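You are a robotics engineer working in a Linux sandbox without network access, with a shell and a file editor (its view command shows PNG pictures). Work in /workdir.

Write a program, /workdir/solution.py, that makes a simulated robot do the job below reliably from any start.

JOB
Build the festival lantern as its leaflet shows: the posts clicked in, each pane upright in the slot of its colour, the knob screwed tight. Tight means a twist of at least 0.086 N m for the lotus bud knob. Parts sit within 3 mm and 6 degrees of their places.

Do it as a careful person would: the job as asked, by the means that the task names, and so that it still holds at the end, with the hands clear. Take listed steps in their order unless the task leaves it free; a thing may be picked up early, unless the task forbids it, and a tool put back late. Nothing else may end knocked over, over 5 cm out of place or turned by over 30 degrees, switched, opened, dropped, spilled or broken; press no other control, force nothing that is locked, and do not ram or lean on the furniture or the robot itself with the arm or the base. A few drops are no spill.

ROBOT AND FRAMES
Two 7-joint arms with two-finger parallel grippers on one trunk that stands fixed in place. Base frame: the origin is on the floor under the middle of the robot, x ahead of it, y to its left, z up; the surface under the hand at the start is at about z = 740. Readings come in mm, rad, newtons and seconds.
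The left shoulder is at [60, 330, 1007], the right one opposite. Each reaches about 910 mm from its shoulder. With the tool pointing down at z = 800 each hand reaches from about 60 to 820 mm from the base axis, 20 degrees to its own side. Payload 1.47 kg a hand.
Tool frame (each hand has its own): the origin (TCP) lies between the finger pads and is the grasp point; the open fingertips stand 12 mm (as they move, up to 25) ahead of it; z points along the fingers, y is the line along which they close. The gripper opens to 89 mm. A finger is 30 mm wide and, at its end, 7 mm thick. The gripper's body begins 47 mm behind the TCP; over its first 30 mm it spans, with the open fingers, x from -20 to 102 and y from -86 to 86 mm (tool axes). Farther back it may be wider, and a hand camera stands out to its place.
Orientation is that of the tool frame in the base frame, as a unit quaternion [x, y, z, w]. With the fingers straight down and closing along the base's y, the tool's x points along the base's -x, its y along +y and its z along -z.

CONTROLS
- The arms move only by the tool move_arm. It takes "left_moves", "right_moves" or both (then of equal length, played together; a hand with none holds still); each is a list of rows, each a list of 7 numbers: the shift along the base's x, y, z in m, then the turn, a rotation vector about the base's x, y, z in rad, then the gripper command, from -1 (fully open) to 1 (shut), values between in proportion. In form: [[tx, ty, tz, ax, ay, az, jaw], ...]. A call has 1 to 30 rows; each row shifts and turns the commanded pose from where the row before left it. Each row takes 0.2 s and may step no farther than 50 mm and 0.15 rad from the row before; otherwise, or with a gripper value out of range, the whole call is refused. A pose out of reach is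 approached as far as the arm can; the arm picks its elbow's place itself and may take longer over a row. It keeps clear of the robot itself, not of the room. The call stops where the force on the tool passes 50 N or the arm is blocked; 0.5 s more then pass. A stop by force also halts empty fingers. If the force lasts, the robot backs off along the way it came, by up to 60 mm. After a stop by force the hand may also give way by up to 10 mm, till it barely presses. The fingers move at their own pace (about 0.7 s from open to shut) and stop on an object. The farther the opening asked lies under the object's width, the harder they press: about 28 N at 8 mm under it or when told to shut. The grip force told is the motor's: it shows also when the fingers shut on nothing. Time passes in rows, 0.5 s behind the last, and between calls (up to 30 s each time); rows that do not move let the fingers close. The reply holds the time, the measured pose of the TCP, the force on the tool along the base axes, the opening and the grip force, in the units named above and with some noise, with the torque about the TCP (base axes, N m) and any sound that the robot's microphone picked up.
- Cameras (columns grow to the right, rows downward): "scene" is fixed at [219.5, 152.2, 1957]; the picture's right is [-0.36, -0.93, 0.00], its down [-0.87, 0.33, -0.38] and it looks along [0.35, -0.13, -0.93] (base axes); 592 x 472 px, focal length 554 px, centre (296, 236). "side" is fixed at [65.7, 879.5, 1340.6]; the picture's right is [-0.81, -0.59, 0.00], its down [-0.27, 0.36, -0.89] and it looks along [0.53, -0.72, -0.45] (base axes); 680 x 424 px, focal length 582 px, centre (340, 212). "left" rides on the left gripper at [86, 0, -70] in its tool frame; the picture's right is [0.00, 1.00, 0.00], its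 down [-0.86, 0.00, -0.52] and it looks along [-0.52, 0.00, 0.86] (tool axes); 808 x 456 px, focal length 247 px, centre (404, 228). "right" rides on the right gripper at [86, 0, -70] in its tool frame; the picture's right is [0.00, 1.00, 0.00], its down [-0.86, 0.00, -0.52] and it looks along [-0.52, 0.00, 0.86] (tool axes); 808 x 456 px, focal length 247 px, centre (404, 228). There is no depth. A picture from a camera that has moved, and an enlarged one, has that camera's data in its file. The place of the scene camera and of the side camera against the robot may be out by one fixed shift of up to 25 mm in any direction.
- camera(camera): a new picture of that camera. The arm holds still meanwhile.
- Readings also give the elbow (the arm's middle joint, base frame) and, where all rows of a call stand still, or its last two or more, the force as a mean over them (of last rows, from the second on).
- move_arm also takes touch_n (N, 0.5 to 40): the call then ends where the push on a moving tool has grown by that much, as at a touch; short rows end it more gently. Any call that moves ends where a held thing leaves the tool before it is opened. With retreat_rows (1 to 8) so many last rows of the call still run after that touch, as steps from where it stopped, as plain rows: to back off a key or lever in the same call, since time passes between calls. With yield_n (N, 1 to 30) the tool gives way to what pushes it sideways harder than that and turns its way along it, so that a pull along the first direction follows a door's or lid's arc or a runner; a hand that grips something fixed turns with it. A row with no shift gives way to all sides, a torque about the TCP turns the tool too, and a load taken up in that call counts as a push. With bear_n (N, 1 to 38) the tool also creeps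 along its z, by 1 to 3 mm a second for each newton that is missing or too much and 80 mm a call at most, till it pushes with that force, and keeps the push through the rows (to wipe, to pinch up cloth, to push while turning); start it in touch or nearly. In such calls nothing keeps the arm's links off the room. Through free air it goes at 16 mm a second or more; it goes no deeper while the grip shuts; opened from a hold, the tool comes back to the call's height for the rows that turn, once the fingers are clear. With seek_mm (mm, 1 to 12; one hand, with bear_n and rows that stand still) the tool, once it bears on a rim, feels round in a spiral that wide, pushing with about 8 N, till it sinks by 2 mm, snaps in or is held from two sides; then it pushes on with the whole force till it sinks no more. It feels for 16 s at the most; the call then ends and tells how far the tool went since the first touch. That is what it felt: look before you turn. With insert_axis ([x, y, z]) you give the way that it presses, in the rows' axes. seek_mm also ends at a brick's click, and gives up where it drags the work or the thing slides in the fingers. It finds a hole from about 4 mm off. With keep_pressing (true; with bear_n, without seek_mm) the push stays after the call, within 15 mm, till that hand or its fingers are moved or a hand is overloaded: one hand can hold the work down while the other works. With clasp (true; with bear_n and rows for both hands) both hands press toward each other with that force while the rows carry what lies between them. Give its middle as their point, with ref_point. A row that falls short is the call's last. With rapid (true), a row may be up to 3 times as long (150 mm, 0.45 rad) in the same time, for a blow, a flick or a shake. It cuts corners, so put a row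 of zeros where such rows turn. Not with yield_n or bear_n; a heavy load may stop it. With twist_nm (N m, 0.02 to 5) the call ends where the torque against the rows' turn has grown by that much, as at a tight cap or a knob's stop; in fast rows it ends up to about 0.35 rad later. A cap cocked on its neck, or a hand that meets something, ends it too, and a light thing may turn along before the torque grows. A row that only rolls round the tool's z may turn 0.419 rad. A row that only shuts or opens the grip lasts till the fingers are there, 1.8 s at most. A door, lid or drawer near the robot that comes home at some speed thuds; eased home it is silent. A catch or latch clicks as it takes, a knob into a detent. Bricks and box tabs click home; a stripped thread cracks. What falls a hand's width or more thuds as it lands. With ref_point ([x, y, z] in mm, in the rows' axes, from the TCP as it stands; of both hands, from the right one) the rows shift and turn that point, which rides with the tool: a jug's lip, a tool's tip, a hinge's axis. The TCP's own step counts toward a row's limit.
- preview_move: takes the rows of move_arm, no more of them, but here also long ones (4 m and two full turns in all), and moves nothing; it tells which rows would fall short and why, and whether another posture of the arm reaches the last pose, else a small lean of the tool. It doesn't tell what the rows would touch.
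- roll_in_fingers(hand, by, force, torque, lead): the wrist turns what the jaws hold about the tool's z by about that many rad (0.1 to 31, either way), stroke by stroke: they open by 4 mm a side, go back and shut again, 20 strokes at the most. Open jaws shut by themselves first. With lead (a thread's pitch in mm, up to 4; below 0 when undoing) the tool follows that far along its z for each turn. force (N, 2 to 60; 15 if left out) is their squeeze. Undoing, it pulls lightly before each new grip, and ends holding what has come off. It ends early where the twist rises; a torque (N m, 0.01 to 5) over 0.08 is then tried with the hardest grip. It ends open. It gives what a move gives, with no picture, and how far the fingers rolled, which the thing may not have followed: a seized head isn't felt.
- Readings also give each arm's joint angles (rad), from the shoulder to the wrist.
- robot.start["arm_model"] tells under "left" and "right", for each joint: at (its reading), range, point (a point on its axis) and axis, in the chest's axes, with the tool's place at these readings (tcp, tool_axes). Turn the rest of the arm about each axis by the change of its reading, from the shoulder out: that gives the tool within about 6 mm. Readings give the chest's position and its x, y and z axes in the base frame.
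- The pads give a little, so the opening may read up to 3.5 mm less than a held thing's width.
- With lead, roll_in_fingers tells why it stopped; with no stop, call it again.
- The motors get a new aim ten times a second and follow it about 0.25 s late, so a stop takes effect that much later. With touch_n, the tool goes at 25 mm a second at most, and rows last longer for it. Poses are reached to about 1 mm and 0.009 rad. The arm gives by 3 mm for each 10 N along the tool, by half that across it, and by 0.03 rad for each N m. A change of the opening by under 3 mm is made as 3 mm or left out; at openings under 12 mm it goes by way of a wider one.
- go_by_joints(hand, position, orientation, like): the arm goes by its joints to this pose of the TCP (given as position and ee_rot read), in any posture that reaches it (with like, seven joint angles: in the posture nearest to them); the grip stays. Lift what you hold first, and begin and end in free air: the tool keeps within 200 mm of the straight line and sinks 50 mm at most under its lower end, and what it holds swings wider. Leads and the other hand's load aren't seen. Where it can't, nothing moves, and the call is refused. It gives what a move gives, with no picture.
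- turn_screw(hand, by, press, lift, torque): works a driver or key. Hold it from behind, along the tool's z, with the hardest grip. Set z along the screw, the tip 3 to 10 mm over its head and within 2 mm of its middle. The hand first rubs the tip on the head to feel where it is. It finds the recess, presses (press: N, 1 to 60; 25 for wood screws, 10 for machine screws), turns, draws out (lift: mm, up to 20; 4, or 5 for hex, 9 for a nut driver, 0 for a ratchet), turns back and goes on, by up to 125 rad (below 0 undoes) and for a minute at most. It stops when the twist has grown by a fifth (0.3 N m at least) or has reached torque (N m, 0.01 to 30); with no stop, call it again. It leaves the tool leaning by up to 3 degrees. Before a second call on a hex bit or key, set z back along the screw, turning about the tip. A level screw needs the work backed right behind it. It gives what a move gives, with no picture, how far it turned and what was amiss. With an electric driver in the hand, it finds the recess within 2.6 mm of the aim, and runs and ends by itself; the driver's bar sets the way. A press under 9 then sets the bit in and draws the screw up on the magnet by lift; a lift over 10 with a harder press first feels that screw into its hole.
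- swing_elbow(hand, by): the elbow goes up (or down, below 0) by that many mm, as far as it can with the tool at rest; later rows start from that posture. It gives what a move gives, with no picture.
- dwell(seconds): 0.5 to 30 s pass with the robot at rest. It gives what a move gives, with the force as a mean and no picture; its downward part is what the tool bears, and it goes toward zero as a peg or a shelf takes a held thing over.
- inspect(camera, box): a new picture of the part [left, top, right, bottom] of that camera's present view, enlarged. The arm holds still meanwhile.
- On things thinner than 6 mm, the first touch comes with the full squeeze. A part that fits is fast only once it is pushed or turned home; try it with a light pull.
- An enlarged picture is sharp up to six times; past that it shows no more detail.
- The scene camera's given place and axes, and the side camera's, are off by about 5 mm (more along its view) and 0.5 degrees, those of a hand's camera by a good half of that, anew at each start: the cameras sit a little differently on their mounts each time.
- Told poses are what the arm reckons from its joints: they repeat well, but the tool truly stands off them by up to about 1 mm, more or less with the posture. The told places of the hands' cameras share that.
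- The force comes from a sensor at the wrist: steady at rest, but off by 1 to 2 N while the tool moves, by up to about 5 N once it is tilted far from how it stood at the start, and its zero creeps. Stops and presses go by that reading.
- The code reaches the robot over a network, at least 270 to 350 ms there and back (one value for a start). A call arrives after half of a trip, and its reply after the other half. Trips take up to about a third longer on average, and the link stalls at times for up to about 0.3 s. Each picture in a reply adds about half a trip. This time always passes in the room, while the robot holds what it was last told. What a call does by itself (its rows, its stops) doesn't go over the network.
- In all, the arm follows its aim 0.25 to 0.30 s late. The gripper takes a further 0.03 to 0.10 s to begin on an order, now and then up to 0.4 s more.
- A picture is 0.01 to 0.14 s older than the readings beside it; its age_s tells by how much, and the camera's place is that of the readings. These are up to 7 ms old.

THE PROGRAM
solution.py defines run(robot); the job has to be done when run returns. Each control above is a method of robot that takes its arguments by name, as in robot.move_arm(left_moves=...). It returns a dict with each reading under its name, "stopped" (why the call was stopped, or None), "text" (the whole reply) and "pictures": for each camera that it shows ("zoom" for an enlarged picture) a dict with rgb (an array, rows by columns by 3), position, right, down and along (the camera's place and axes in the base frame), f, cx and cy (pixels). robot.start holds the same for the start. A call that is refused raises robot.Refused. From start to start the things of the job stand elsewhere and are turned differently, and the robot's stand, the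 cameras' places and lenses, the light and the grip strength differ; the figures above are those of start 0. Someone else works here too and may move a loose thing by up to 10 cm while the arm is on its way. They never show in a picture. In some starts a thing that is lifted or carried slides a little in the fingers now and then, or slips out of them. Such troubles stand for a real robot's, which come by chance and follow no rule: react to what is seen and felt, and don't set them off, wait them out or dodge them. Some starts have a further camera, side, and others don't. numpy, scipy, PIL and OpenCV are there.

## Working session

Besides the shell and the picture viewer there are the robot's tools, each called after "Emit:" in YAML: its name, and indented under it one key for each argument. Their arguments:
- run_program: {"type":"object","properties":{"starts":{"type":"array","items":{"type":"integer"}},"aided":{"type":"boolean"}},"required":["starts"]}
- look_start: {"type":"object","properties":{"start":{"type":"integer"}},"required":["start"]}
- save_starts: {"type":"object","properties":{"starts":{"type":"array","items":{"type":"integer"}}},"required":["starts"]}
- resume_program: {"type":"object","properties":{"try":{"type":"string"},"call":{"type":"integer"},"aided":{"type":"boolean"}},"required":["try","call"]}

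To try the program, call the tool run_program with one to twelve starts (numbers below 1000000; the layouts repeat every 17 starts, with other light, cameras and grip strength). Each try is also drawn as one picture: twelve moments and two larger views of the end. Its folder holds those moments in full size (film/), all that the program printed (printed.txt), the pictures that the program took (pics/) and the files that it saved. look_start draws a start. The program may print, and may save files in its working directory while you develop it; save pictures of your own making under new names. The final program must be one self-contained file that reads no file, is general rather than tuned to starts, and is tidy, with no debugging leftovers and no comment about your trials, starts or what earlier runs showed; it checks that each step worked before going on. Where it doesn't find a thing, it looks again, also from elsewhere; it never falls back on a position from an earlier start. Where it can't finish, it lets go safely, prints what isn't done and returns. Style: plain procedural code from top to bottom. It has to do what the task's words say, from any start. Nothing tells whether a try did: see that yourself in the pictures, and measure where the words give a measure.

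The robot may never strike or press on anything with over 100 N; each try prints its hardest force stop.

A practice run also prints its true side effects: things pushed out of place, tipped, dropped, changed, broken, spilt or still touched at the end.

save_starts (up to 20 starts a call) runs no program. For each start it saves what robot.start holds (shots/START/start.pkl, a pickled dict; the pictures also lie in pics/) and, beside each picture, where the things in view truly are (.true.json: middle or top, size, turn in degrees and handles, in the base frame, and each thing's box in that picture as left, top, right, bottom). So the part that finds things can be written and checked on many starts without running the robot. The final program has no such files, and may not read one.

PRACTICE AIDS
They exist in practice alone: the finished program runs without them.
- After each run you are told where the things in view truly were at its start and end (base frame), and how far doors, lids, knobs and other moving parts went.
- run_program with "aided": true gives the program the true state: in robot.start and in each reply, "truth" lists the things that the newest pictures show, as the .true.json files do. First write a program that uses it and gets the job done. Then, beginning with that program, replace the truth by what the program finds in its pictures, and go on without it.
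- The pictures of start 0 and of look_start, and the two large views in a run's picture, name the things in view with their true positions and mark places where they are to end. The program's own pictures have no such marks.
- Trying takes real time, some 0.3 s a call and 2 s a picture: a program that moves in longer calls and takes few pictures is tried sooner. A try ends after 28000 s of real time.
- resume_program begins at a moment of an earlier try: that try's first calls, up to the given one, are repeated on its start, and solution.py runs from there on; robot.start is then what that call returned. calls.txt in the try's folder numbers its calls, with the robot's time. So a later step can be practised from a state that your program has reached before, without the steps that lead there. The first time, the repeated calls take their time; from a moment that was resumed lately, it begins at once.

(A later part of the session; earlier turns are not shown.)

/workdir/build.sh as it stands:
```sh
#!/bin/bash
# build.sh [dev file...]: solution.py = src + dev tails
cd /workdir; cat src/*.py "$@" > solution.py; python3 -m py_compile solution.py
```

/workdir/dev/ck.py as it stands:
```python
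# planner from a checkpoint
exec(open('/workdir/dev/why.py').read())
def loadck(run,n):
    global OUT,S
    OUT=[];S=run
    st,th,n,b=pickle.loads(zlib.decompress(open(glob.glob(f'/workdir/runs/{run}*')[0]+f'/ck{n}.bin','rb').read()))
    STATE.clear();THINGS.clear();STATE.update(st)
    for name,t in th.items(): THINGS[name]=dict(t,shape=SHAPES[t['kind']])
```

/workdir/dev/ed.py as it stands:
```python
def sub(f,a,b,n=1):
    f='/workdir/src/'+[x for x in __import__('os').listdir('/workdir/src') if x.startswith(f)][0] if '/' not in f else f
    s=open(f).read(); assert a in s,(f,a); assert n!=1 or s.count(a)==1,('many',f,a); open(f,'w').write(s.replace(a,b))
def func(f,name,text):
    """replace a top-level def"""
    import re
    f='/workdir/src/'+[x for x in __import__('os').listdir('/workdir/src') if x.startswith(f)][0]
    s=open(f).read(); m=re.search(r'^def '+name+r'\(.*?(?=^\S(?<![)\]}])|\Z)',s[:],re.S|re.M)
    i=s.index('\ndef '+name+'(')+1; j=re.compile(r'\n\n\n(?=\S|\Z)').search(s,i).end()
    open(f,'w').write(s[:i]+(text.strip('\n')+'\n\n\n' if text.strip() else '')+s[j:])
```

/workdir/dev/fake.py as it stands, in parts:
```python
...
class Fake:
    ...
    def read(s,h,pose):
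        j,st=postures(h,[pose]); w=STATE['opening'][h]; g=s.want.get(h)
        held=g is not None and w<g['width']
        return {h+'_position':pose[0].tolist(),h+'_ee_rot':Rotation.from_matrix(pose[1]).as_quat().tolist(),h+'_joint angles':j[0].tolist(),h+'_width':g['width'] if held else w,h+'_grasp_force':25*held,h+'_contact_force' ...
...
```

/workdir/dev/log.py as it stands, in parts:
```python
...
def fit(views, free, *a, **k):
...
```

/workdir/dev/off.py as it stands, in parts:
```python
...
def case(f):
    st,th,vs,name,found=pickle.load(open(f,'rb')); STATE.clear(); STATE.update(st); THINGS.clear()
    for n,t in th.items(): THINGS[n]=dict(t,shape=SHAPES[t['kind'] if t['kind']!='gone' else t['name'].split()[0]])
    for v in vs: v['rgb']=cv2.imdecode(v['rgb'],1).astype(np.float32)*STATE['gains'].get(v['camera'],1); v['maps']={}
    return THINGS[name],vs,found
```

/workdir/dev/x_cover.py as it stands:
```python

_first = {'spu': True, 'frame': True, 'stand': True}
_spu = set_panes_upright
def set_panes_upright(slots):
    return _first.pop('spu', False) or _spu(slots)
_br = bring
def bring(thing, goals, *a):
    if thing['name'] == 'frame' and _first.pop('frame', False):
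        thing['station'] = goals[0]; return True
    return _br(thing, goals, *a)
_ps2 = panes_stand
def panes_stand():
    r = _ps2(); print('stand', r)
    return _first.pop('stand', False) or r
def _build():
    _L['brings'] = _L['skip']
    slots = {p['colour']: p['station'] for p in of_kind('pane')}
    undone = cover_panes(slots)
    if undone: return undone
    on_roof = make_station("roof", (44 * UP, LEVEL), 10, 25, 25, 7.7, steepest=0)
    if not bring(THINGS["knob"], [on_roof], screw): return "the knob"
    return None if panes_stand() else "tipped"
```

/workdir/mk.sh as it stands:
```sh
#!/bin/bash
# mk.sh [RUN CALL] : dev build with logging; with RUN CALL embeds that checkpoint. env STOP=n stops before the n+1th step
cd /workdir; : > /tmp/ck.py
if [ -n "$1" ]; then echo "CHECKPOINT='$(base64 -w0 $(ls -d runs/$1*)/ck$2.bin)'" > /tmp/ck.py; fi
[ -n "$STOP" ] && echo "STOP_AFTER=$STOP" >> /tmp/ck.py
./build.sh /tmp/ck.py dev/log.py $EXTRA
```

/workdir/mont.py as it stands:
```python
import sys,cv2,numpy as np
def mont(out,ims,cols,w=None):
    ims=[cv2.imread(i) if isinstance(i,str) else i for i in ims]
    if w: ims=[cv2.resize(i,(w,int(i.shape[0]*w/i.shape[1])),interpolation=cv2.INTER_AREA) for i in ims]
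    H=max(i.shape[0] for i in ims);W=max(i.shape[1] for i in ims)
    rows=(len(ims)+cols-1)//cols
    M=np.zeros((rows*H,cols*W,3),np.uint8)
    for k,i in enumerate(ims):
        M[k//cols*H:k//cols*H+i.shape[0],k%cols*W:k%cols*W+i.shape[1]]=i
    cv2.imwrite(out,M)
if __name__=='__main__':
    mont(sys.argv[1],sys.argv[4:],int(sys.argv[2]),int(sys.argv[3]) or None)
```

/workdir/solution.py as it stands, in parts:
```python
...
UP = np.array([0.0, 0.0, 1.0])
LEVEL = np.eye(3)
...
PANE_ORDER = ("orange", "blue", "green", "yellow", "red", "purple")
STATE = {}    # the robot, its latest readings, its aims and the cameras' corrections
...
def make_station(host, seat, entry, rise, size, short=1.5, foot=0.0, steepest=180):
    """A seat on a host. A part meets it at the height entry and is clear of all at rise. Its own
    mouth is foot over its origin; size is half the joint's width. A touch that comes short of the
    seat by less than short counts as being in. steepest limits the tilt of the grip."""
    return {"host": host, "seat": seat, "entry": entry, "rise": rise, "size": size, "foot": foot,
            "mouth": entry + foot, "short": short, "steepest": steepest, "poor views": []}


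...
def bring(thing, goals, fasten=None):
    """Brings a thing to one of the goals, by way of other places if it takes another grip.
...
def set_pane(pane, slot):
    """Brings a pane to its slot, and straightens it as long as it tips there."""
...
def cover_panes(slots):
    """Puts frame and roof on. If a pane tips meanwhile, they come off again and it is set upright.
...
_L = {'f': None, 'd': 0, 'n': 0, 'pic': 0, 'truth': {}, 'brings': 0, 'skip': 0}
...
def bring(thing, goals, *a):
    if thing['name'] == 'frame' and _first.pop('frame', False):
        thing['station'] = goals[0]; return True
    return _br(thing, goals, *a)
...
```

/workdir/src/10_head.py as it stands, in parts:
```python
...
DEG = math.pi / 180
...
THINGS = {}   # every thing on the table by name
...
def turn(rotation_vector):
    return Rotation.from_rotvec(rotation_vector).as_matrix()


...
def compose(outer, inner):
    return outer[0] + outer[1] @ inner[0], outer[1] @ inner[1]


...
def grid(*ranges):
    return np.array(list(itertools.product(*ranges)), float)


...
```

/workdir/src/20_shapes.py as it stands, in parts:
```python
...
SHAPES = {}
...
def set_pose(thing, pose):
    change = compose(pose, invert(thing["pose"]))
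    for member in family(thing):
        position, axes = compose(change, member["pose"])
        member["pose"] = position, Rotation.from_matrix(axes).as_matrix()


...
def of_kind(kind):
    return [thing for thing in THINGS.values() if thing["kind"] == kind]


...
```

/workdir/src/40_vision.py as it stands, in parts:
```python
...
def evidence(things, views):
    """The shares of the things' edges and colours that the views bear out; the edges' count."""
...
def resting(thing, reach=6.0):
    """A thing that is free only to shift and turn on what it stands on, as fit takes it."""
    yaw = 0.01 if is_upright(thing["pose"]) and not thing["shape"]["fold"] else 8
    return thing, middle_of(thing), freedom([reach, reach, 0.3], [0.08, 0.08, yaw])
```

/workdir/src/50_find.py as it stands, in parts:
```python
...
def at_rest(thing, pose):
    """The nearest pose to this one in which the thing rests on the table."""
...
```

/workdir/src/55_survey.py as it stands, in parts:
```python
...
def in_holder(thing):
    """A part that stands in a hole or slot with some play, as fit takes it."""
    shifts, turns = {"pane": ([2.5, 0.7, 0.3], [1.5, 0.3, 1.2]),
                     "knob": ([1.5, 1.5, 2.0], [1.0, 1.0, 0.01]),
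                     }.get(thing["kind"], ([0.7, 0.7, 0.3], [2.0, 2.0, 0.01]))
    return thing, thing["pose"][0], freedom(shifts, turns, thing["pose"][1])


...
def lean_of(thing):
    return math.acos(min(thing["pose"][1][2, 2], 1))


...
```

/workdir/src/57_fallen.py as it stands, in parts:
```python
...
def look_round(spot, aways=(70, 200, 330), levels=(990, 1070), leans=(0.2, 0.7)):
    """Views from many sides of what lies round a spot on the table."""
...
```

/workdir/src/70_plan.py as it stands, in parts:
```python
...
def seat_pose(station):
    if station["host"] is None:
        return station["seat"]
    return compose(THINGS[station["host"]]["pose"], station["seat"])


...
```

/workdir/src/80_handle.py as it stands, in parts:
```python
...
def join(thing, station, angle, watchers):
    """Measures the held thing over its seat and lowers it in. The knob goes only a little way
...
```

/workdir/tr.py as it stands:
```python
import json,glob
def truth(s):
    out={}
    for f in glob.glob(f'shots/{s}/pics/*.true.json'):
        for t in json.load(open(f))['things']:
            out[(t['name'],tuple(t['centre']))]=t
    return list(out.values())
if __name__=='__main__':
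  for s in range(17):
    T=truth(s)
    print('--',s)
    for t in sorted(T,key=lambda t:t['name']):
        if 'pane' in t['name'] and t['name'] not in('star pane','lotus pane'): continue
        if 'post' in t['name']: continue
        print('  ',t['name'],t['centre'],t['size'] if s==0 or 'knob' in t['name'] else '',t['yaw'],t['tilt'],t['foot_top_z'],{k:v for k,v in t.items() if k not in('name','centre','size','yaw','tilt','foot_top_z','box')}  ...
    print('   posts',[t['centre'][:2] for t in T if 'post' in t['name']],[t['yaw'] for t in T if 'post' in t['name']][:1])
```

```bash
cd /workdir && cat > dev/t24.py <<'E'
exec(open('/workdir/dev/off.py').read())
full=SHAPES['pane']['edges']
for f in sorted(glob.glob('data/stand/*'))[int(sys.argv[1])::int(sys.argv[2])]:
  for low in (-1,45):
    SHAPES['pane']['edges']=full
    base,views,_=case(f); fit(views,[resting(base,1.5)]); out=[]; t0=time.time()
    SHAPES['pane']['edges']=full[full[:,2]>low]
    for pane in of_kind('pane'):
        foot,axes=seat_pose(pane['station']); ev=[]
        for lean in (6.7,-6.7,0):
            best=0
            for dl,dx in grid((-.7,0,.7),(-.7,.7)):
                set_pose(pane,(foot+dx*axes[:,0],turn((lean+dl)*DEG*axes[:,0])@axes)); e=evidence([pane],views)[0]; best=max(best,e)
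            ev.append(best)
        out.append(f"{max(ev[:2]):.2f}/{ev[2]:.2f} {max(ev[:2])-ev[2]:5.2f}")
    print(low,f[11:-4].ljust(14),' | '.join(out),f'{time.time()-t0:.0f}s',flush=True)
E
export OMP_NUM_THREADS=1 OPENBLAS_NUM_THREADS=1; python3 dev/t24.py 0 2 > /tmp/a & python3 dev/t24.py 1 2 > /tmp/b; wait; sort /tmp/a /tmp/b
```

```text
-1 031_start10_0  0.68/0.92 -0.24 | 0.48/0.57 -0.09 | 0.56/0.58 -0.02 | 0.52/0.68 -0.16 | 0.64/0.66 -0.03 | 0.54/0.85 -0.30 3s
-1 031_start11_0  0.58/0.75 -0.17 | 0.61/0.77 -0.17 | 0.59/0.94 -0.36 | 0.49/0.41  0.08 | 0.60/0.90 -0.30 | 0.54/0.92 -0.38 4s
-1 031_start13_0  0.65/0.90 -0.24 | 0.64/0.77 -0.13 | 0.71/0.80 -0.08 | 0.57/0.72 -0.15 | 0.57/0.69 -0.12 | 0.54/0.88 -0.34 4s
-1 031_start14_0  0.50/0.87 -0.37 | 0.48/0.95 -0.47 | 0.54/0.73 -0.19 | 0.64/0.84 -0.20 | 0.68/0.90 -0.22 | 0.56/0.82 -0.26 4s
-1 031_start3_0   0.62/0.55  0.07 | 0.55/0.92 -0.37 | 0.56/0.76 -0.20 | 0.51/0.73 -0.22 | 0.55/0.61 -0.06 | 0.58/0.84 -0.26 3s
-1 031_start5_0   0.56/0.71 -0.14 | 0.48/0.86 -0.38 | 0.53/0.81 -0.29 | 0.51/0.35  0.16 | 0.58/0.76 -0.19 | 0.59/0.81 -0.21 4s
-1 031_start8_0   0.53/0.75 -0.22 | 0.55/0.84 -0.29 | 0.66/0.61  0.05 | 0.45/0.56 -0.11 | 0.47/0.83 -0.36 | 0.61/0.75 -0.14 4s
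-1 032_start3_0   0.87/0.53  0.34 | 0.52/0.71 -0.18 | 0.54/0.78 -0.23 | 0.49/0.85 -0.36 | 0.51/0.62 -0.11 | 0.60/0.81 -0.21 4s
-1 032_start3_1   0.72/0.57  0.16 | 0.52/0.82 -0.30 | 0.56/0.70 -0.13 | 0.54/0.76 -0.22 | 0.49/0.45  0.05 | 0.62/0.75 -0.14 4s
-1 032_start3_2   0.68/0.54  0.14 | 0.55/0.54  0.01 | 0.58/0.72 -0.14 | 0.50/0.85 -0.35 | 0.51/0.52 -0.01 | 0.59/0.87 -0.27 4s
45 031_start10_0  0.77/1.00 -0.23 | 0.50/0.59 -0.09 | 0.59/0.61 -0.02 | 0.51/0.68 -0.17 | 0.63/0.66 -0.02 | 0.51/0.85 -0.34 3s
45 031_start11_0  0.55/0.82 -0.27 | 0.62/0.81 -0.19 | 0.54/0.95 -0.41 | 0.47/0.40  0.07 | 0.67/0.85 -0.18 | 0.46/0.90 -0.44 3s
45 031_start13_0  0.63/0.89 -0.26 | 0.58/0.75 -0.17 | 0.74/0.82 -0.08 | 0.54/0.73 -0.19 | 0.60/0.68 -0.08 | 0.51/0.88 -0.37 3s
45 031_start14_0  0.47/0.89 -0.41 | 0.46/0.93 -0.47 | 0.53/0.76 -0.23 | 0.63/0.84 -0.22 | 0.66/0.91 -0.25 | 0.53/0.84 -0.30 3s
45 031_start3_0   0.60/0.54  0.06 | 0.61/0.90 -0.28 | 0.54/0.78 -0.24 | 0.51/0.76 -0.25 | 0.58/0.62 -0.04 | 0.56/0.84 -0.29 3s
45 031_start5_0   0.62/0.77 -0.15 | 0.48/0.84 -0.36 | 0.58/0.80 -0.22 | 0.54/0.42  0.12 | 0.55/0.80 -0.25 | 0.58/0.81 -0.23 3s
45 031_start8_0   0.54/0.79 -0.24 | 0.51/0.87 -0.36 | 0.69/0.64  0.04 | 0.39/0.51 -0.12 | 0.45/0.84 -0.39 | 0.61/0.77 -0.16 4s
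45 032_start3_0   0.89/0.55  0.34 | 0.55/0.72 -0.17 | 0.53/0.81 -0.28 | 0.51/0.85 -0.33 | 0.51/0.63 -0.11 | 0.60/0.82 -0.22 4s
45 032_start3_1   0.72/0.58  0.14 | 0.62/0.67 -0.05 | 0.55/0.72 -0.17 | 0.55/0.78 -0.22 | 0.54/0.47  0.07 | 0.62/0.73 -0.11 3s
45 032_start3_2   0.68/0.56  0.12 | 0.60/0.54  0.06 | 0.57/0.73 -0.16 | 0.48/0.85 -0.37 | 0.54/0.55 -0.01 | 0.56/0.88 -0.33 3s
```

```bash
cd /workdir && cat > dev/t24.py <<'E'
exec(open('/workdir/dev/off.py').read())
for f in sorted(glob.glob('data/stand/*'))[int(sys.argv[1])::int(sys.argv[2])]:
  for tag,reaches,dls in (('a',(1.5,1,.7),(0,)),('b',(2.5,1.5,1,.7,.7),(0,)),('c',(1.5,1,.7,.7),(-.8,0,.8))):
    base,views,_=case(f); fit(views,[resting(base,1.5)]); set_pose(base,at_rest(base,base['pose'])); home=base['pose']; out=[]; t0=time.time()
    for pane in of_kind('pane'):
        ev=[]
        for lean in (6.7,-6.7,0):
            best=0
            for dl in dls:
                set_pose(base,home)
                foot,axes=seat_pose(pane['station']); 
                set_pose(pane,(foot,turn((lean+dl)*DEG*axes[:,0])@axes)); fit(views,[resting(base,1.0),in_holder(pane)],reaches); e=evidence([pane],views)[0]; best=max(best,e)
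            ev.append(best)
        out.append(f"{max(ev[:2]):.2f}/{ev[2]:.2f} {max(ev[:2])-ev[2]:5.2f}")
    print(tag,f[11:-4].ljust(14),' | '.join(out),f'{time.time()-t0:.0f}s',flush=True)
E
export OMP_NUM_THREADS=1 OPENBLAS_NUM_THREADS=1; python3 dev/t24.py 0 2 > /tmp/a & python3 dev/t24.py 1 2 > /tmp/b; wait; sort /tmp/a /tmp/b
```

```text
a 031_start10_0  0.66/0.96 -0.30 | 0.45/0.76 -0.31 | 0.59/0.42  0.17 | 0.50/0.81 -0.31 | 0.58/0.67 -0.09 | 0.55/0.85 -0.30 5s
a 031_start11_0  0.54/0.70 -0.16 | 0.61/0.72 -0.10 | 0.63/0.77 -0.15 | 0.47/0.72 -0.25 | 0.56/0.00  0.56 | 0.50/0.95 -0.45 5s
a 031_start13_0  0.67/0.93 -0.26 | 0.60/0.84 -0.24 | 0.72/0.83 -0.11 | 0.61/0.73 -0.12 | 0.54/0.85 -0.30 | 0.53/0.94 -0.42 5s
a 031_start14_0  0.49/0.91 -0.42 | 0.54/0.98 -0.44 | 0.56/0.73 -0.17 | 0.66/0.92 -0.26 | 0.63/0.89 -0.25 | 0.58/0.91 -0.34 5s
a 031_start3_0   0.81/0.55  0.26 | 0.51/0.71 -0.19 | 0.57/0.78 -0.21 | 0.51/0.71 -0.21 | 0.52/0.61 -0.08 | 0.61/0.85 -0.23 5s
a 031_start5_0   0.65/0.83 -0.18 | 0.48/0.88 -0.39 | 0.49/0.88 -0.39 | 0.48/0.38  0.09 | 0.59/0.87 -0.27 | 0.62/0.83 -0.21 5s
a 031_start8_0   0.62/0.75 -0.14 | 0.68/0.84 -0.16 | 0.69/0.71 -0.02 | 0.43/0.69 -0.26 | 0.53/0.93 -0.40 | 0.58/0.77 -0.18 6s
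a 032_start3_0   0.88/0.53  0.35 | 0.56/0.71 -0.15 | 0.52/0.71 -0.19 | 0.47/0.75 -0.28 | 0.55/0.63 -0.08 | 0.59/0.85 -0.26 6s
a 032_start3_1   0.81/0.56  0.24 | 0.45/1.00 -0.55 | 0.54/0.73 -0.19 | 0.54/0.82 -0.29 | 0.49/0.51 -0.01 | 0.63/0.78 -0.15 6s
a 032_start3_2   0.70/0.47  0.23 | 0.56/0.71 -0.15 | 0.55/0.73 -0.18 | 0.49/0.78 -0.29 | 0.48/0.57 -0.09 | 0.60/0.87 -0.27 5s
b 031_start10_0  0.66/1.00 -0.34 | 0.56/0.93 -0.37 | 0.61/0.51  0.10 | 0.50/0.81 -0.32 | 0.57/0.68 -0.11 | 0.58/0.83 -0.24 8s
b 031_start11_0  0.56/0.75 -0.19 | 0.62/0.74 -0.12 | 0.69/0.82 -0.13 | 0.49/0.72 -0.23 | 0.53/0.00  0.53 | 0.52/0.95 -0.43 9s
b 031_start13_0  0.73/0.92 -0.20 | 0.60/0.82 -0.22 | 0.73/0.96 -0.23 | 0.59/0.73 -0.14 | 0.55/0.88 -0.33 | 0.53/0.92 -0.39 8s
b 031_start14_0  0.52/0.92 -0.40 | 0.55/0.98 -0.43 | 0.58/0.73 -0.15 | 0.66/0.91 -0.25 | 0.67/0.92 -0.25 | 0.64/0.91 -0.27 8s
b 031_start3_0   0.82/0.54  0.28 | 0.56/0.81 -0.25 | 0.64/0.87 -0.23 | 0.52/0.78 -0.26 | 0.55/0.69 -0.15 | 0.61/0.88 -0.27 8s
b 031_start5_0   0.68/0.81 -0.13 | 0.49/0.87 -0.38 | 0.50/0.88 -0.38 | 0.53/0.55 -0.02 | 0.61/0.89 -0.28 | 0.63/0.81 -0.18 9s
b 031_start8_0   0.63/0.84 -0.21 | 0.69/0.90 -0.21 | 0.70/0.73 -0.03 | 0.43/0.70 -0.27 | 0.57/0.93 -0.36 | 0.62/0.79 -0.17 9s
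b 032_start3_0   0.89/0.60  0.29 | 0.57/0.70 -0.13 | 0.58/0.85 -0.28 | 0.49/0.84 -0.35 | 0.56/0.63 -0.07 | 0.59/0.86 -0.27 10s
b 032_start3_1   0.83/0.58  0.25 | 0.50/0.89 -0.40 | 0.55/0.72 -0.18 | 0.56/0.84 -0.28 | 0.51/0.72 -0.21 | 0.61/0.81 -0.20 9s
b 032_start3_2   0.94/0.48  0.46 | 0.59/0.54  0.06 | 0.61/0.85 -0.24 | 0.50/0.81 -0.31 | 0.55/0.65 -0.10 | 0.60/0.89 -0.29 9s
c 031_start10_0  0.65/1.00 -0.35 | 0.48/0.94 -0.46 | 0.59/0.61 -0.02 | 0.55/0.82 -0.27 | 0.63/0.70 -0.07 | 0.66/0.87 -0.21 19s
c 031_start11_0  0.58/0.76 -0.18 | 0.64/0.72 -0.08 | 0.69/0.96 -0.26 | 0.51/0.72 -0.21 | 0.58/0.89 -0.31 | 0.53/0.95 -0.42 20s
c 031_start13_0  0.72/0.94 -0.22 | 0.60/0.84 -0.24 | 0.73/0.85 -0.13 | 0.60/0.73 -0.14 | 0.59/0.86 -0.27 | 0.55/0.94 -0.39 20s
c 031_start14_0  0.52/0.92 -0.40 | 0.54/0.99 -0.45 | 0.57/0.73 -0.16 | 0.68/0.94 -0.26 | 0.67/0.91 -0.25 | 0.62/0.91 -0.29 19s
c 031_start3_0   0.82/0.57  0.25 | 0.54/0.64 -0.10 | 0.61/0.83 -0.22 | 0.52/0.74 -0.22 | 0.54/0.67 -0.13 | 0.62/0.86 -0.24 22s
c 031_start5_0   0.67/0.82 -0.15 | 0.49/0.88 -0.38 | 0.54/0.88 -0.35 | 0.54/0.52  0.02 | 0.63/0.88 -0.25 | 0.63/0.85 -0.22 23s
c 031_start8_0   0.62/0.79 -0.16 | 0.72/0.98 -0.26 | 0.67/0.74 -0.07 | 0.44/0.71 -0.27 | 0.56/0.94 -0.38 | 0.59/0.80 -0.20 22s
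c 032_start3_0   0.89/0.58  0.31 | 0.58/0.75 -0.17 | 0.58/0.73 -0.16 | 0.52/0.77 -0.25 | 0.58/0.67 -0.09 | 0.61/0.85 -0.25 24s
c 032_start3_1   0.83/0.59  0.25 | 0.52/0.94 -0.42 | 0.56/0.73 -0.17 | 0.54/0.84 -0.30 | 0.50/0.72 -0.22 | 0.63/0.85 -0.22 22s
c 032_start3_2   0.81/0.51  0.30 | 0.59/0.78 -0.19 | 0.61/0.77 -0.16 | 0.51/0.84 -0.33 | 0.52/0.59 -0.07 | 0.62/0.87 -0.26 22s
```

```bash
cd /workdir && cat > /tmp/e.py <<'E'
exec(open('/workdir/dev/ed.py').read())
func('57','panes_stand','''def panes_stand():
    """Whether no view from round the lantern shows a pane tipped against a rail."""
    base = THINGS["base"]
    views = look_round(base["pose"][0], (260, 340), (900, 970), (0.7, 1.1))
    fit(views, [resting(base, 1.5)])
    home = at_rest(base, base["pose"])
    for pane in of_kind("pane"):
        shares, (foot, axes) = {}, compose(home, pane["station"]["seat"])
        leaning = {lean: (foot, turn(lean * DEG * axes[:, 0]) @ axes) for lean in (0, 6.7, -6.7)}
        for lean, pose in leaning.items():
            set_pose(pane, pose)
            fit(views, [resting(base, 1.0), in_holder(pane)])
            shares[lean] = evidence([pane], views)[0]
            set_pose(base, home)
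        shares[0] = max(shares[0] + 0.15, 0.7)
        set_pose(pane, leaning[max(shares, key=shares.get)])
    return max(map(lean_of, of_kind("pane"))) < DEG
''')
E
python3 /tmp/e.py; grep -n "def seat_pose" -A6 src/*.py; grep -n "def at_rest" -A16 src/*.py
cat > dev/t24.py <<'E'
exec(open('/workdir/dev/off.py').read())
for f in sorted(glob.glob('data/stand/*'))[int(sys.argv[1])::int(sys.argv[2])]:
    base,views,_=case(f); look_round=lambda *a: views
    print(f[11:-4], panes_stand(), [round(lean_of(p)/DEG) for p in of_kind('pane')])
E
export OMP_NUM_THREADS=1 OPENBLAS_NUM_THREADS=1; python3 dev/t24.py 0 2 > /tmp/a & python3 dev/t24.py 1 2 > /tmp/b; wait; sort /tmp/a /tmp/b
```

```text
src/70_plan.py:213:def seat_pose(station):
src/70_plan.py-214-    if station["host"] is None:
src/70_plan.py-215-        return station["seat"]
src/70_plan.py-216-    return compose(THINGS[station["host"]]["pose"], station["seat"])
src/70_plan.py-217-
src/70_plan.py-218-
src/70_plan.py-219-def way_stations(thing):
src/50_find.py:23:def at_rest(thing, pose):
src/50_find.py-24-    """The nearest pose to this one in which the thing rests on the table."""
src/50_find.py-25-    rest = max(resting_poses(thing["kind"]), key=lambda rest: -abs(rest[1][2, 2] - pose[1][2, 2]))
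src/50_find.py-26-    up = pose[1][2]
src/50_find.py-27-    if is_upright(rest):
src/50_find.py-28-        level = UP
src/50_find.py-29-    elif thing["shape"]["fold"]:
src/50_find.py-30-        level = np.sign(up[1]) * vec(0, 1, 0)
src/50_find.py-31-    else:
src/50_find.py-32-        level = unit(up * (1, 1, 0)) * math.sqrt(1 - rest[1][2, 2] ** 2) + rest[1][2, 2] * UP
src/50_find.py-33-    return vec(*pose[0][:2], rest[0][2]), pose[1] @ align(level, up)
src/50_find.py-34-
src/50_find.py-35-
src/50_find.py-36-def is_askew(thing):
src/50_find.py-37-    """Whether a loose thing leans or lies on something, and so is not at rest on the table."""
src/50_find.py-38-    skin = thing["shape"]["skin"]
src/50_find.py-39-    off = carry(at_rest(thing, thing["pose"]), skin) - carry(thing["pose"], skin)
031_start10_0 True [0, 0, 0, 0, 0, 0]
031_start11_0 True [0, 0, 0, 0, 0, 0]
031_start13_0 True [0, 0, 0, 0, 0, 0]
031_start14_0 True [0, 0, 0, 0, 0, 0]
031_start3_0 False [7, 0, 0, 0, 0, 0]
031_start5_0 True [0, 0, 0, 0, 0, 0]
031_start8_0 True [0, 0, 0, 0, 0, 0]
032_start3_0 False [7, 0, 0, 0, 0, 0]
032_start3_1 False [7, 0, 0, 0, 0, 0]
032_start3_2 False [7, 0, 0, 0, 0, 0]
```

```bash
cd /workdir; EXTRA=dev/x_cover.py ./mk.sh 031_start3 1110
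```

```text
(no output)
```

Emit:
resume_program:
  try: "031_start3"
  call: 1110

```text
start 3: the program ran to its end; ended at 3385 s after 375 calls; force stops 0; side effects: none; picture: runs/033_start3/film.png
truly, at the start (base frame, mm): lantern base middle [620.0, -61.0, 756.0], turned 8.0 degrees; lantern lamp middle [856.0, -230.0, 790.0], turned 134.0 degrees; shadow drum middle [877.0, -326.0, 768.0], turned -79.0 degrees; carp pane middle [627.0, -233.0, 805.0], turned -93.0 degrees; star pane middle [731.0, -238.0, 805.0], turned -93.0 degrees; lotus pane middle [557.0, -230.0, 805.0], turned -93.0 degrees; moon pane middle [662.0, -234.0, 805.0], turned -93.0 degrees; hare pane middle [592.0, -231.0, 805.0], turned -93.0 degrees; drum pane middle [697.0, -236.0, 805.0], turned -93.0 degrees; top frame middle [646.0, 317.0, 772.0], turned -65.0 degrees; lantern roof middle [633.0, -424.0, 762.0], turned -14.0 degrees; lantern post middle [566.0, 158.0, 813.0], turned -91.0 degrees; lantern post middle [606.0, 157.0, 813.0], turned -91.0 degrees; lantern post middle [646.0, 156.0, 813.0], turned -91.0 degrees; lantern post middle [565.0, 118.0, 813.0], turned -91.0 degrees; lantern post middle [605.0, 117.0, 813.0], turned -91.0 degrees
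truly, at the end (base frame, mm): lantern base middle [486.0, -47.0, 756.0], turned 7.0 degrees; lantern lamp middle [486.0, -47.0, 808.0], turned 112.0 degrees; shadow drum middle [486.0, -47.0, 822.0], turned -72.0 degrees; carp pane middle [494.0, -116.0, 817.0], turned -173.0 degrees; star pane middle [550.0, -75.0, 817.0], turned -112.0 degrees; lotus pane middle [542.0, -6.0, 817.0], turned -54.0 degrees; moon pane middle [477.0, 21.0, 817.0], turned -173.0 degrees; hare pane middle [422.0, -21.0, 817.0], turned -112.0 degrees; drum pane middle [432.0, -90.0, 817.0], turned 127.0 degrees; top frame middle [486.0, -47.0, 914.0], turned -112.0 degrees; lantern roof middle [486.0, -47.0, 914.0], turned 8.0 degrees; lantern post middle [534.0, -111.0, 826.0], turned -94.0 degrees; lantern post middle [455.0, -121.0, 826.0], turned 133.0 degrees; lantern post middle [406.0, -57.0, 826.0], turned -85.0 degrees; lantern post middle [565.0, -37.0, 826.0], turned -42.0 degrees; lantern post middle [517.0, 27.0, 826.0], turned -114.0 degrees
panes_stand FAILED #1110-1128 52s; leans [6.7, 0.0, 0.0, 0.0, 0.0, 0.0]
stand False
panes_stand FAILED #1160-1178 55s; leans [6.7, 0.0, 0.0, 0.0, 0.0, 0.0]
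stand False
leans [0.0, 0.0, 0.0, 0.0, 0.0, 0.0]
stand True
leans [0.0, 0.0, 0.0, 0.0, 0.0, 0.0]
stand True
leans [0.0, 0.0, 0.0, 0.0, 0.0, 0.0]
stand True
The lantern is built.
cpu 130s calls 1485 time 3384
```

```bash
cd /workdir; cat > dev/x_room.py <<'E'

def _build():
    _L['brings'] = _L['skip']
    slots = {p['colour']: p['station'] if p['host'] == 'base' else make_station("base", STATE["slots"][p['colour']], 13.0, 148, 40, 6.0) for p in of_kind('pane')}
    for colour in PANE_ORDER:
        pane = next(pane for pane in of_kind("pane") if pane["colour"] == colour)
        if not set_pane(pane, slots[colour]): return colour
    undone = cover_panes(slots)
    if undone: return undone
    on_roof = make_station("roof", (44 * UP, LEVEL), 10, 25, 25, 7.7, steepest=0)
    if not bring(THINGS["knob"], [on_roof], screw): return "the knob"
    return None if panes_stand() else "tipped"
E
sed -i 's|runs/\$1\*)|runs/$1 runs/$1* 2>/dev/null \| head -1)|' mk.sh; cat mk.sh | sed -n 4p; EXTRA=dev/x_room.py ./mk.sh 031_start1 746; ls -la solution.py
```

```text
if [ -n "$1" ]; then echo "CHECKPOINT='$(base64 -w0 $(ls -d runs/$1 runs/$1* 2>/dev/null | head -1)/ck$2.bin)'" > /tmp/ck.py; fi
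-rw-r--r-- 1 agent agent 177627 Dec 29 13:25 solution.py
```

Emit:
resume_program:
  try: "031_start1"
  call: 746

```text
start 1: the program ran to its end; ended at 3097 s after 588 calls; force stops 0; side effects: none; picture: runs/034_start1/film.png
truly, at the start (base frame, mm): lantern base middle [612.0, -111.0, 756.0], turned -78.0 degrees; lantern lamp middle [783.0, -28.0, 790.0], turned 53.0 degrees; shadow drum middle [887.0, -209.0, 768.0], turned 171.0 degrees; carp pane middle [664.0, -299.0, 805.0], turned -91.0 degrees; star pane middle [769.0, -300.0, 805.0], turned -91.0 degrees; lotus pane middle [594.0, -298.0, 805.0], turned -91.0 degrees; moon pane middle [699.0, -300.0, 805.0], turned -91.0 degrees; hare pane middle [629.0, -299.0, 805.0], turned -91.0 degrees; drum pane middle [734.0, -300.0, 805.0], turned -91.0 degrees; top frame middle [616.0, 284.0, 772.0], turned -106.0 degrees; lantern roof middle [674.0, -514.0, 762.0], turned 21.0 degrees; lantern post middle [593.0, 101.0, 813.0], turned -95.0 degrees; lantern post middle [633.0, 98.0, 813.0], turned -95.0 degrees; lantern post middle [673.0, 95.0, 813.0], turned -95.0 degrees; lantern post middle [590.0, 62.0, 813.0], turned -95.0 degrees; lantern post middle [629.0, 58.0, 813.0], turned -95.0 degrees
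truly, at the end (base frame, mm): lantern base middle [462.0, -63.0, 756.0], turned -84.0 degrees; lantern lamp middle [463.0, -64.0, 808.0], turned 31.0 degrees; shadow drum middle [462.0, -64.0, 822.0], turned 178.0 degrees; carp pane middle [393.0, -70.0, 817.0], turned -83.0 degrees; star pane middle [435.0, -127.0, 817.0], turned 156.0 degrees; lotus pane middle [504.0, -119.0, 817.0], turned -143.0 degrees; moon pane middle [531.0, -55.0, 817.0], turned -83.0 degrees; hare pane middle [491.0, 0.0, 817.0], turned 157.0 degrees; drum pane middle [422.0, -7.0, 817.0], turned -143.0 degrees; top frame middle [462.0, -63.0, 914.0], turned -143.0 degrees; lantern roof middle [463.0, -64.0, 914.0], turned 97.0 degrees; lantern post middle [536.0, -95.0, 826.0], turned 108.0 degrees; lantern post middle [527.0, -16.0, 826.0], turned -88.0 degrees; lantern post middle [453.0, 16.0, 826.0], turned -76.0 degrees; lantern post middle [471.0, -143.0, 826.0], turned -98.0 degrees; lantern post middle [398.0, -111.0, 826.0], turned 97.0 degrees
set_pane pane 1 ok #749-912 342s; panes_stand FAILED #1078-1098 58s; leans [0.0, 6.7, 0.0, 0.0, 0.0, 0.0]
leans [0.0, 0.0, 0.0, 0.0, 0.0, 0.0]
leans [0.0, 0.0, 0.0, 0.0, 0.0, 0.0]
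leans [0.0, 0.0, 0.0, 0.0, 0.0, 0.0]
The lantern is built.
cpu 206s calls 1334 time 3097
```

```bash
cd /workdir; grep -n "make_room\|^[<>] \(bring\|set_panes_upright\|panes_stand\)\|^ [<>] straighten" runs/034_start1/log.txt | cut -c1-100; grep "fit .* pane 2 " runs/034_start1/log.txt | sed 's/\[[0-9, ]*\] //' | cut -c1-130 | head -30
```

```text
3:> bring pane 5 [@base]
11:< bring True 
14:> bring pane 3 [@base]
22:< bring True 
25:> bring pane 6 [@base]
33:< bring True 
36:> bring pane 1 [@base]
46: > make_room pane 1
230: < make_room True (60s)
401:< bring True (71s)
456:> bring pane 1 [@base]
464:< bring True 
467:> bring pane 4 [@base]
561:< bring True (5s)
564:> bring pane 2 [@base]
653:< bring True (5s)
655:> set_panes_upright {}
677: > straighten pane 6
713: < straighten None 
744: > straighten pane 2
785: < straighten None 
814:< set_panes_upright True (18s)
816:> bring frame [@base]
904:< bring True (6s)
906:> panes_stand
969:< panes_stand False (15s)
971:> bring frame [@None @None @None]
1024:< bring True (5s)
1026:> set_panes_upright {}
1048: > straighten pane 2
1091: < straighten None (2s)
1120:< set_panes_upright True (13s)
1122:> bring frame [@base]
1211:< bring True (6s)
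1213:> panes_stand
1280:< panes_stand True (14s)
1282:> bring roof [@frame]
1364:< bring True (6s)
1366:> panes_stand
1431:< panes_stand True (13s)
1433:> bring knob [@roof] screw
1588:< bring True (9s)
1590:> panes_stand
1654:< panes_stand True (14s)
      fit right pane 2 [ 733.6 -300.4  745.8] yaw 89.1 z [5.6 0.1] moved [-1.   0.2 -0.4] 0.3deg ev 1.00 0.14 97
    fit scene pane 2 [ 776.9 -286.5  737.3] yaw 171.0 z [ 6.6 56.3] moved [-0.2  0.   1.7] 0.8deg ev 0.34 0.10 1796
    fit scene pane 2 [ 939.3 -423.3  738.6] yaw -118.3 z [-47.4  29.6] moved [-0.7  0.  -0. ] 0.1deg ev 0.23 0.09 2156
    fit scene pane 2 [ 939.2 -422.9  742.2] yaw -121.5 z [-48.8  30. ] moved [-0.2  0.3 -0.3] 1.4deg ev 0.22 0.09 2160
    fit scene pane 2 [ 851.4 -402.5  756.2] yaw 148.6 z [26.9 49.1] moved [-0.9  1.2  0.6] 0.7deg ev 0.29 0.04 2271
    fit scene pane 2 [ 850.  -402.2  742.7] yaw 149.6 z [29.  49.4] moved [-1.4  0.3  0.2] 0.3deg ev 0.25 0.03 2237
    fit scene pane 2 [ 734.  -299.9  746.2] yaw 89.4 z [ 5.3 -0.1] moved [-2.1  0.5  0.5] 1.2deg ev 0.83 0.61 1920
    fit scene pane 2 [ 734.  -299.9  746.2] yaw 89.4 z [ 5.3 -0.1] moved [-2.2  0.5  0. ] 0.9deg ev 0.83 0.61 1921
    fit scene pane 2 [ 709.6 -287.4  761.8] yaw 89.1 z [ 3.6 -0.4] moved [ 0.1 -0.6  0.1] 0.3deg ev 0.51 0.26 1921
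    fit scene pane 2 [ 744.5 -300.   864.6] yaw -90.6 z [-1.4 -1.6] moved [ 0.3  0.4 -0.4] 2.2deg ev 0.65 0.62 1791
    fit scene pane 2 [ 737.3 -301.2  746.4] yaw 89.2 z [3.6 0.7] moved [-1.5  1.2 -0.2] 0.9deg ev 0.68 0.63 1970
    fit scene pane 2 [ 735.5 -300.9  731.3] yaw 88.8 z [4.2 0.3] moved [-2.   0.2  0.7] 1.1deg ev 0.55 0.60 1738
    fit scene pane 2 [ 736.9 -300.9  747.1] yaw 88.5 z [3.6 0.7] moved [-1.2  0.8  0.5] 1.6deg ev 0.66 0.63 1969
    fit scene pane 2 [ 744.7 -299.8  861.2] yaw 89.9 z [-4.2 -0.9] moved [-0.5  0.1  2.8] 1.1deg ev 0.63 0.62 1819
    fit scene pane 2 [ 745.  -298.8  879.4] yaw 89.5 z [-4.6 -0.7] moved [0.8 0.1 0.1] 1.7deg ev 0.70 0.57 2137
    fit scene pane 2 [ 736.5 -301.3  746.6] yaw 89.3 z [3.9 0.7] moved [-1.1  2.2  0.5] 1.5deg ev 0.71 0.63 1963
    fit scene pane 2 [ 744.2 -299.6  865. ] yaw -90.8 z [-2.1 -1.3] moved [ 0.6 -0.1  0.1] 0.8deg ev 0.65 0.63 2024
     fit scene pane 2 [ 733.8 -300.4  746. ] yaw 89.4 z [5.4 0. ] moved [-0.4  0.1  0. ] 0.4deg ev 0.84 0.61 1919
      fit right pane 2 [ 733.3 -300.   745.9] yaw 89.3 z [ 5.7 -0.1] moved [-0.8  1.   0.1] 0.7deg ev 0.99 0.93 96
      fit right pane 2 [ 629.  -299.5  773.3] yaw 89.1 z [-0.2 -0.2] moved [ 0.   0.4 -0.7] 0.4deg ev 0.94 0.20 653
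      fit right pane 2 [ 629.  -299.4  773.2] yaw 89.1 z [-0.2 -0.2] moved [ 0.   0.5 -0.9] 0.4deg ev 0.94 0.20 647
       fit right pane 2 [ 628.7 -297.9  768.5] yaw 89.3 z [ 0.2 -0.1] moved [ 0.1 -0.2 -0.3] 0.2deg ev 0.95 0.17 355
      fit right pane 2 [ 629.3 -297.5  746.1] yaw 89.2 z [-2.9  0.1] moved [0.3 0.8 0.2] 0.2deg ev 0.91 0.28 434
    fit right pane 2 [ 630.5 -298.2  745.8] yaw 88.3 z [-4.   0.3] moved [ 0.6  0.3 -0. ] 0.8deg ev 0.92 0.69 355
    fit right pane 2 [420.6 -12.  906.2] yaw 39.9 z [-0.1  0. ] moved [0.7 0.3 0.5] 0.6deg ev 0.84 0.70 686
    fit right pane 2 [420.5 -12.  906. ] yaw 39.9 z [-0.1  0. ] moved [-0.1 -0.3 -0.6] 0.5deg ev 0.84 0.70 688
     fit right pane 2 [419.4 -11.5 778.4] yaw 39.4 z [-0.  0.] moved [-0.1 -0.2  0.1] 0.1deg ev 0.89 0.60 161
   fit right pane 2 [421.1 -12.  758.1] yaw 38.9 z [ 0.  -0.2] moved [ 1.5 -0.8 -0. ] 1.0deg ev 0.98 0.55 133
    fit right pane 2 [419.6 -13.3 758. ] yaw 39.0 z [0.5 0.3] moved [ 0.4 -1.8 -0.2] 0.8deg ev 0.97 0.74 467
     fit right pane 2 [419.9 -11.5 757.9] yaw 39.3 z [-0.1  0.3] moved [1.5 1.3 0. ] 0.2deg ev 0.93 0.84 216
```

```bash
cd /workdir && sed -n 744,970p runs/034_start1/log.txt | grep "fit .* pane 2 \|^[<>] \|straighten\|look_over" | sed 's/\[[0-9, ]*\] //' | cut -c1-130; sed -n 816,904p runs/034_start1/log.txt | grep -v "fit\|travel" | sed 's/^ *//; s/  */ /g' | cut -c1-150 | tail -32; sed -n 1026,1048p runs/034_start1/log.txt | grep "pane 2" | cut -c1-130
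```

```text
 > straighten pane 2
     fit right pane 2 [419.9 -11.5 757.9] yaw 39.3 z [-0.1  0.3] moved [1.5 1.3 0. ] 0.2deg ev 0.93 0.84 216
    fit right pane 2 [420.2 -11.3 758.1] yaw 39.0 z [ 1.9 -2.2] moved [0.3 0.2 0.1] 0.3deg ev 0.97 0.52 129
    fit right pane 2 [420.9 -11.7 758.2] yaw 39.1 z [-0.1  0.2] moved [ 0.7 -0.4  0.2] 0.3deg ev 0.99 0.58 121
     fit right pane 2 [420.4 -11.6 758.1] yaw 39.3 z [0.  0.1] moved [0.9 0.3 0.1] 0.1deg ev 0.94 0.82 200
 < straighten None 
 > look_over_panes
 < look_over_panes True (3s)
< set_panes_upright True (18s)
> bring frame [@base]
< bring True (6s)
> panes_stand
 fit scene pane 2 [417.8 -13.6 758.1] yaw -141.4 z [0.2 0.5] moved [-0.6 -1.6  0.1] 0.9deg ev 0.57 0.36 463
 fit scene pane 2 [419.3 -11.9 758. ] yaw -140.8 z [-4.2  5.4] moved [0.9 0.1 0. ] 0.2deg ev 0.91 0.47 753
 fit scene pane 2 [419.3 -12.6 757.8] yaw -140.9 z [ 3.8 -4.5] moved [ 0.9 -0.5 -0.2] 0.8deg ev 0.56 0.28 568
< panes_stand False (15s)
< look_at_joint True 
> enter frame @base 0.00 [0. 0. 0.] [-0.6 -0.1 -0.3]
#1060 t2354 l1 [462.5 -65.5 932.4] F [-0.8 -0.2 -0.1] T [ 20 -110 -20] w 31.2 21.8 
#1061 t2356 l1 [462.5 -65.5 931.1] F [-0.8 -0.1 -0.4] T [ -10 -110 -20] w 31.2 21.2 
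#1062 t2357 l1 [462.9 -65.7 931.3] F [-0.7 0. -0.4] T [ -10 -100 -20] w 31.2 21.9 
#1063 t2358 l1 [463. -64.3 931. ] F [-0.7 -0.2 -0.1] T [ 20 -90 -20] w 31.2 21.6 
#1064 t2359 l1 [462.5 -65.5 930.4] F [-0.6 -0.1 -0.3] T [ 0 -90 -20] w 31.2 21.5 
#1065 t2360 l1 [462.4 -65.5 930. ] F [-0.7 0.1 -0.3] T [ -40 -100 -20] w 31.2 22.1 
#1066 t2361 l1 [462.5 -65.5 929.9] F [-0.7 -0.1 -0.3] T [-10 -90 -20] w 31.2 21.8 
#1067 t2362 l1 [462.3 -65.1 929.3] F [-0.6 -0.1 -0.1] T [ 0 -90 -10] w 31.2 21.8 
#1068 t2363 l1 [462.7 -65.3 929.7] F [-0.8 -0.1 -0.1] T [ 0 -110 -20] w 31.2 22.0 
#1069 t2364 l1 [462.4 -65.2 929.1] F [-0.6 0. 0. ] T [-10 -90 -20] w 31.2 21.7 
#1070 t2366 l1 [462.4 -65.3 927.7] F [-0.5 -0.6 0.1] T [ 70 -80 -20] w 31.2 21.5 
#1071 t2367 l1 [462.6 -65.5 926.3] F [-0.7 -0.3 -0.1] T [ 50 -100 -20] w 31.2 21.9 
#1072 t2368 l1 [462.7 -65.9 925.1] F [-0.9 -0.5 -0.4] T [ 50 -130 -20] w 31.2 22.1 
#1073 t2369 l1 [462.8 -65.3 923.2] F [-0.7 -0.1 -0.2] T [ 0 -110 -20] w 31.2 21.7 
< enter True 
> lower frame @base
#1074 t2371 l8 {'touch_n': 3} [463. -65.3 916.1] F [-0.9 0. 0.7] T [ 50 -150 -30] w 31.2 21.1 stopped in row 7 (left hand): the force on the tool chan
< lower True 
< insert True 
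< join True (3s)
< put True (4s)
> release frame @base left
> let_go left 47
#1075 t2372 l1 [463. -65.3 916.1] F [-0.9 -0.2 0.4] T [ 10 -140 -20] w 46.3 0.1 
#1076 t2373 l2 [462.1 -65.7 980.8] F [-0.6 -0.2 0. ] T [ 20 -90 -20] w 46.3 0.2 
< let_go True 
> check_seat frame @base
< check_seat True 
< release True 
< bring True (6s)
 > straighten pane 2
```

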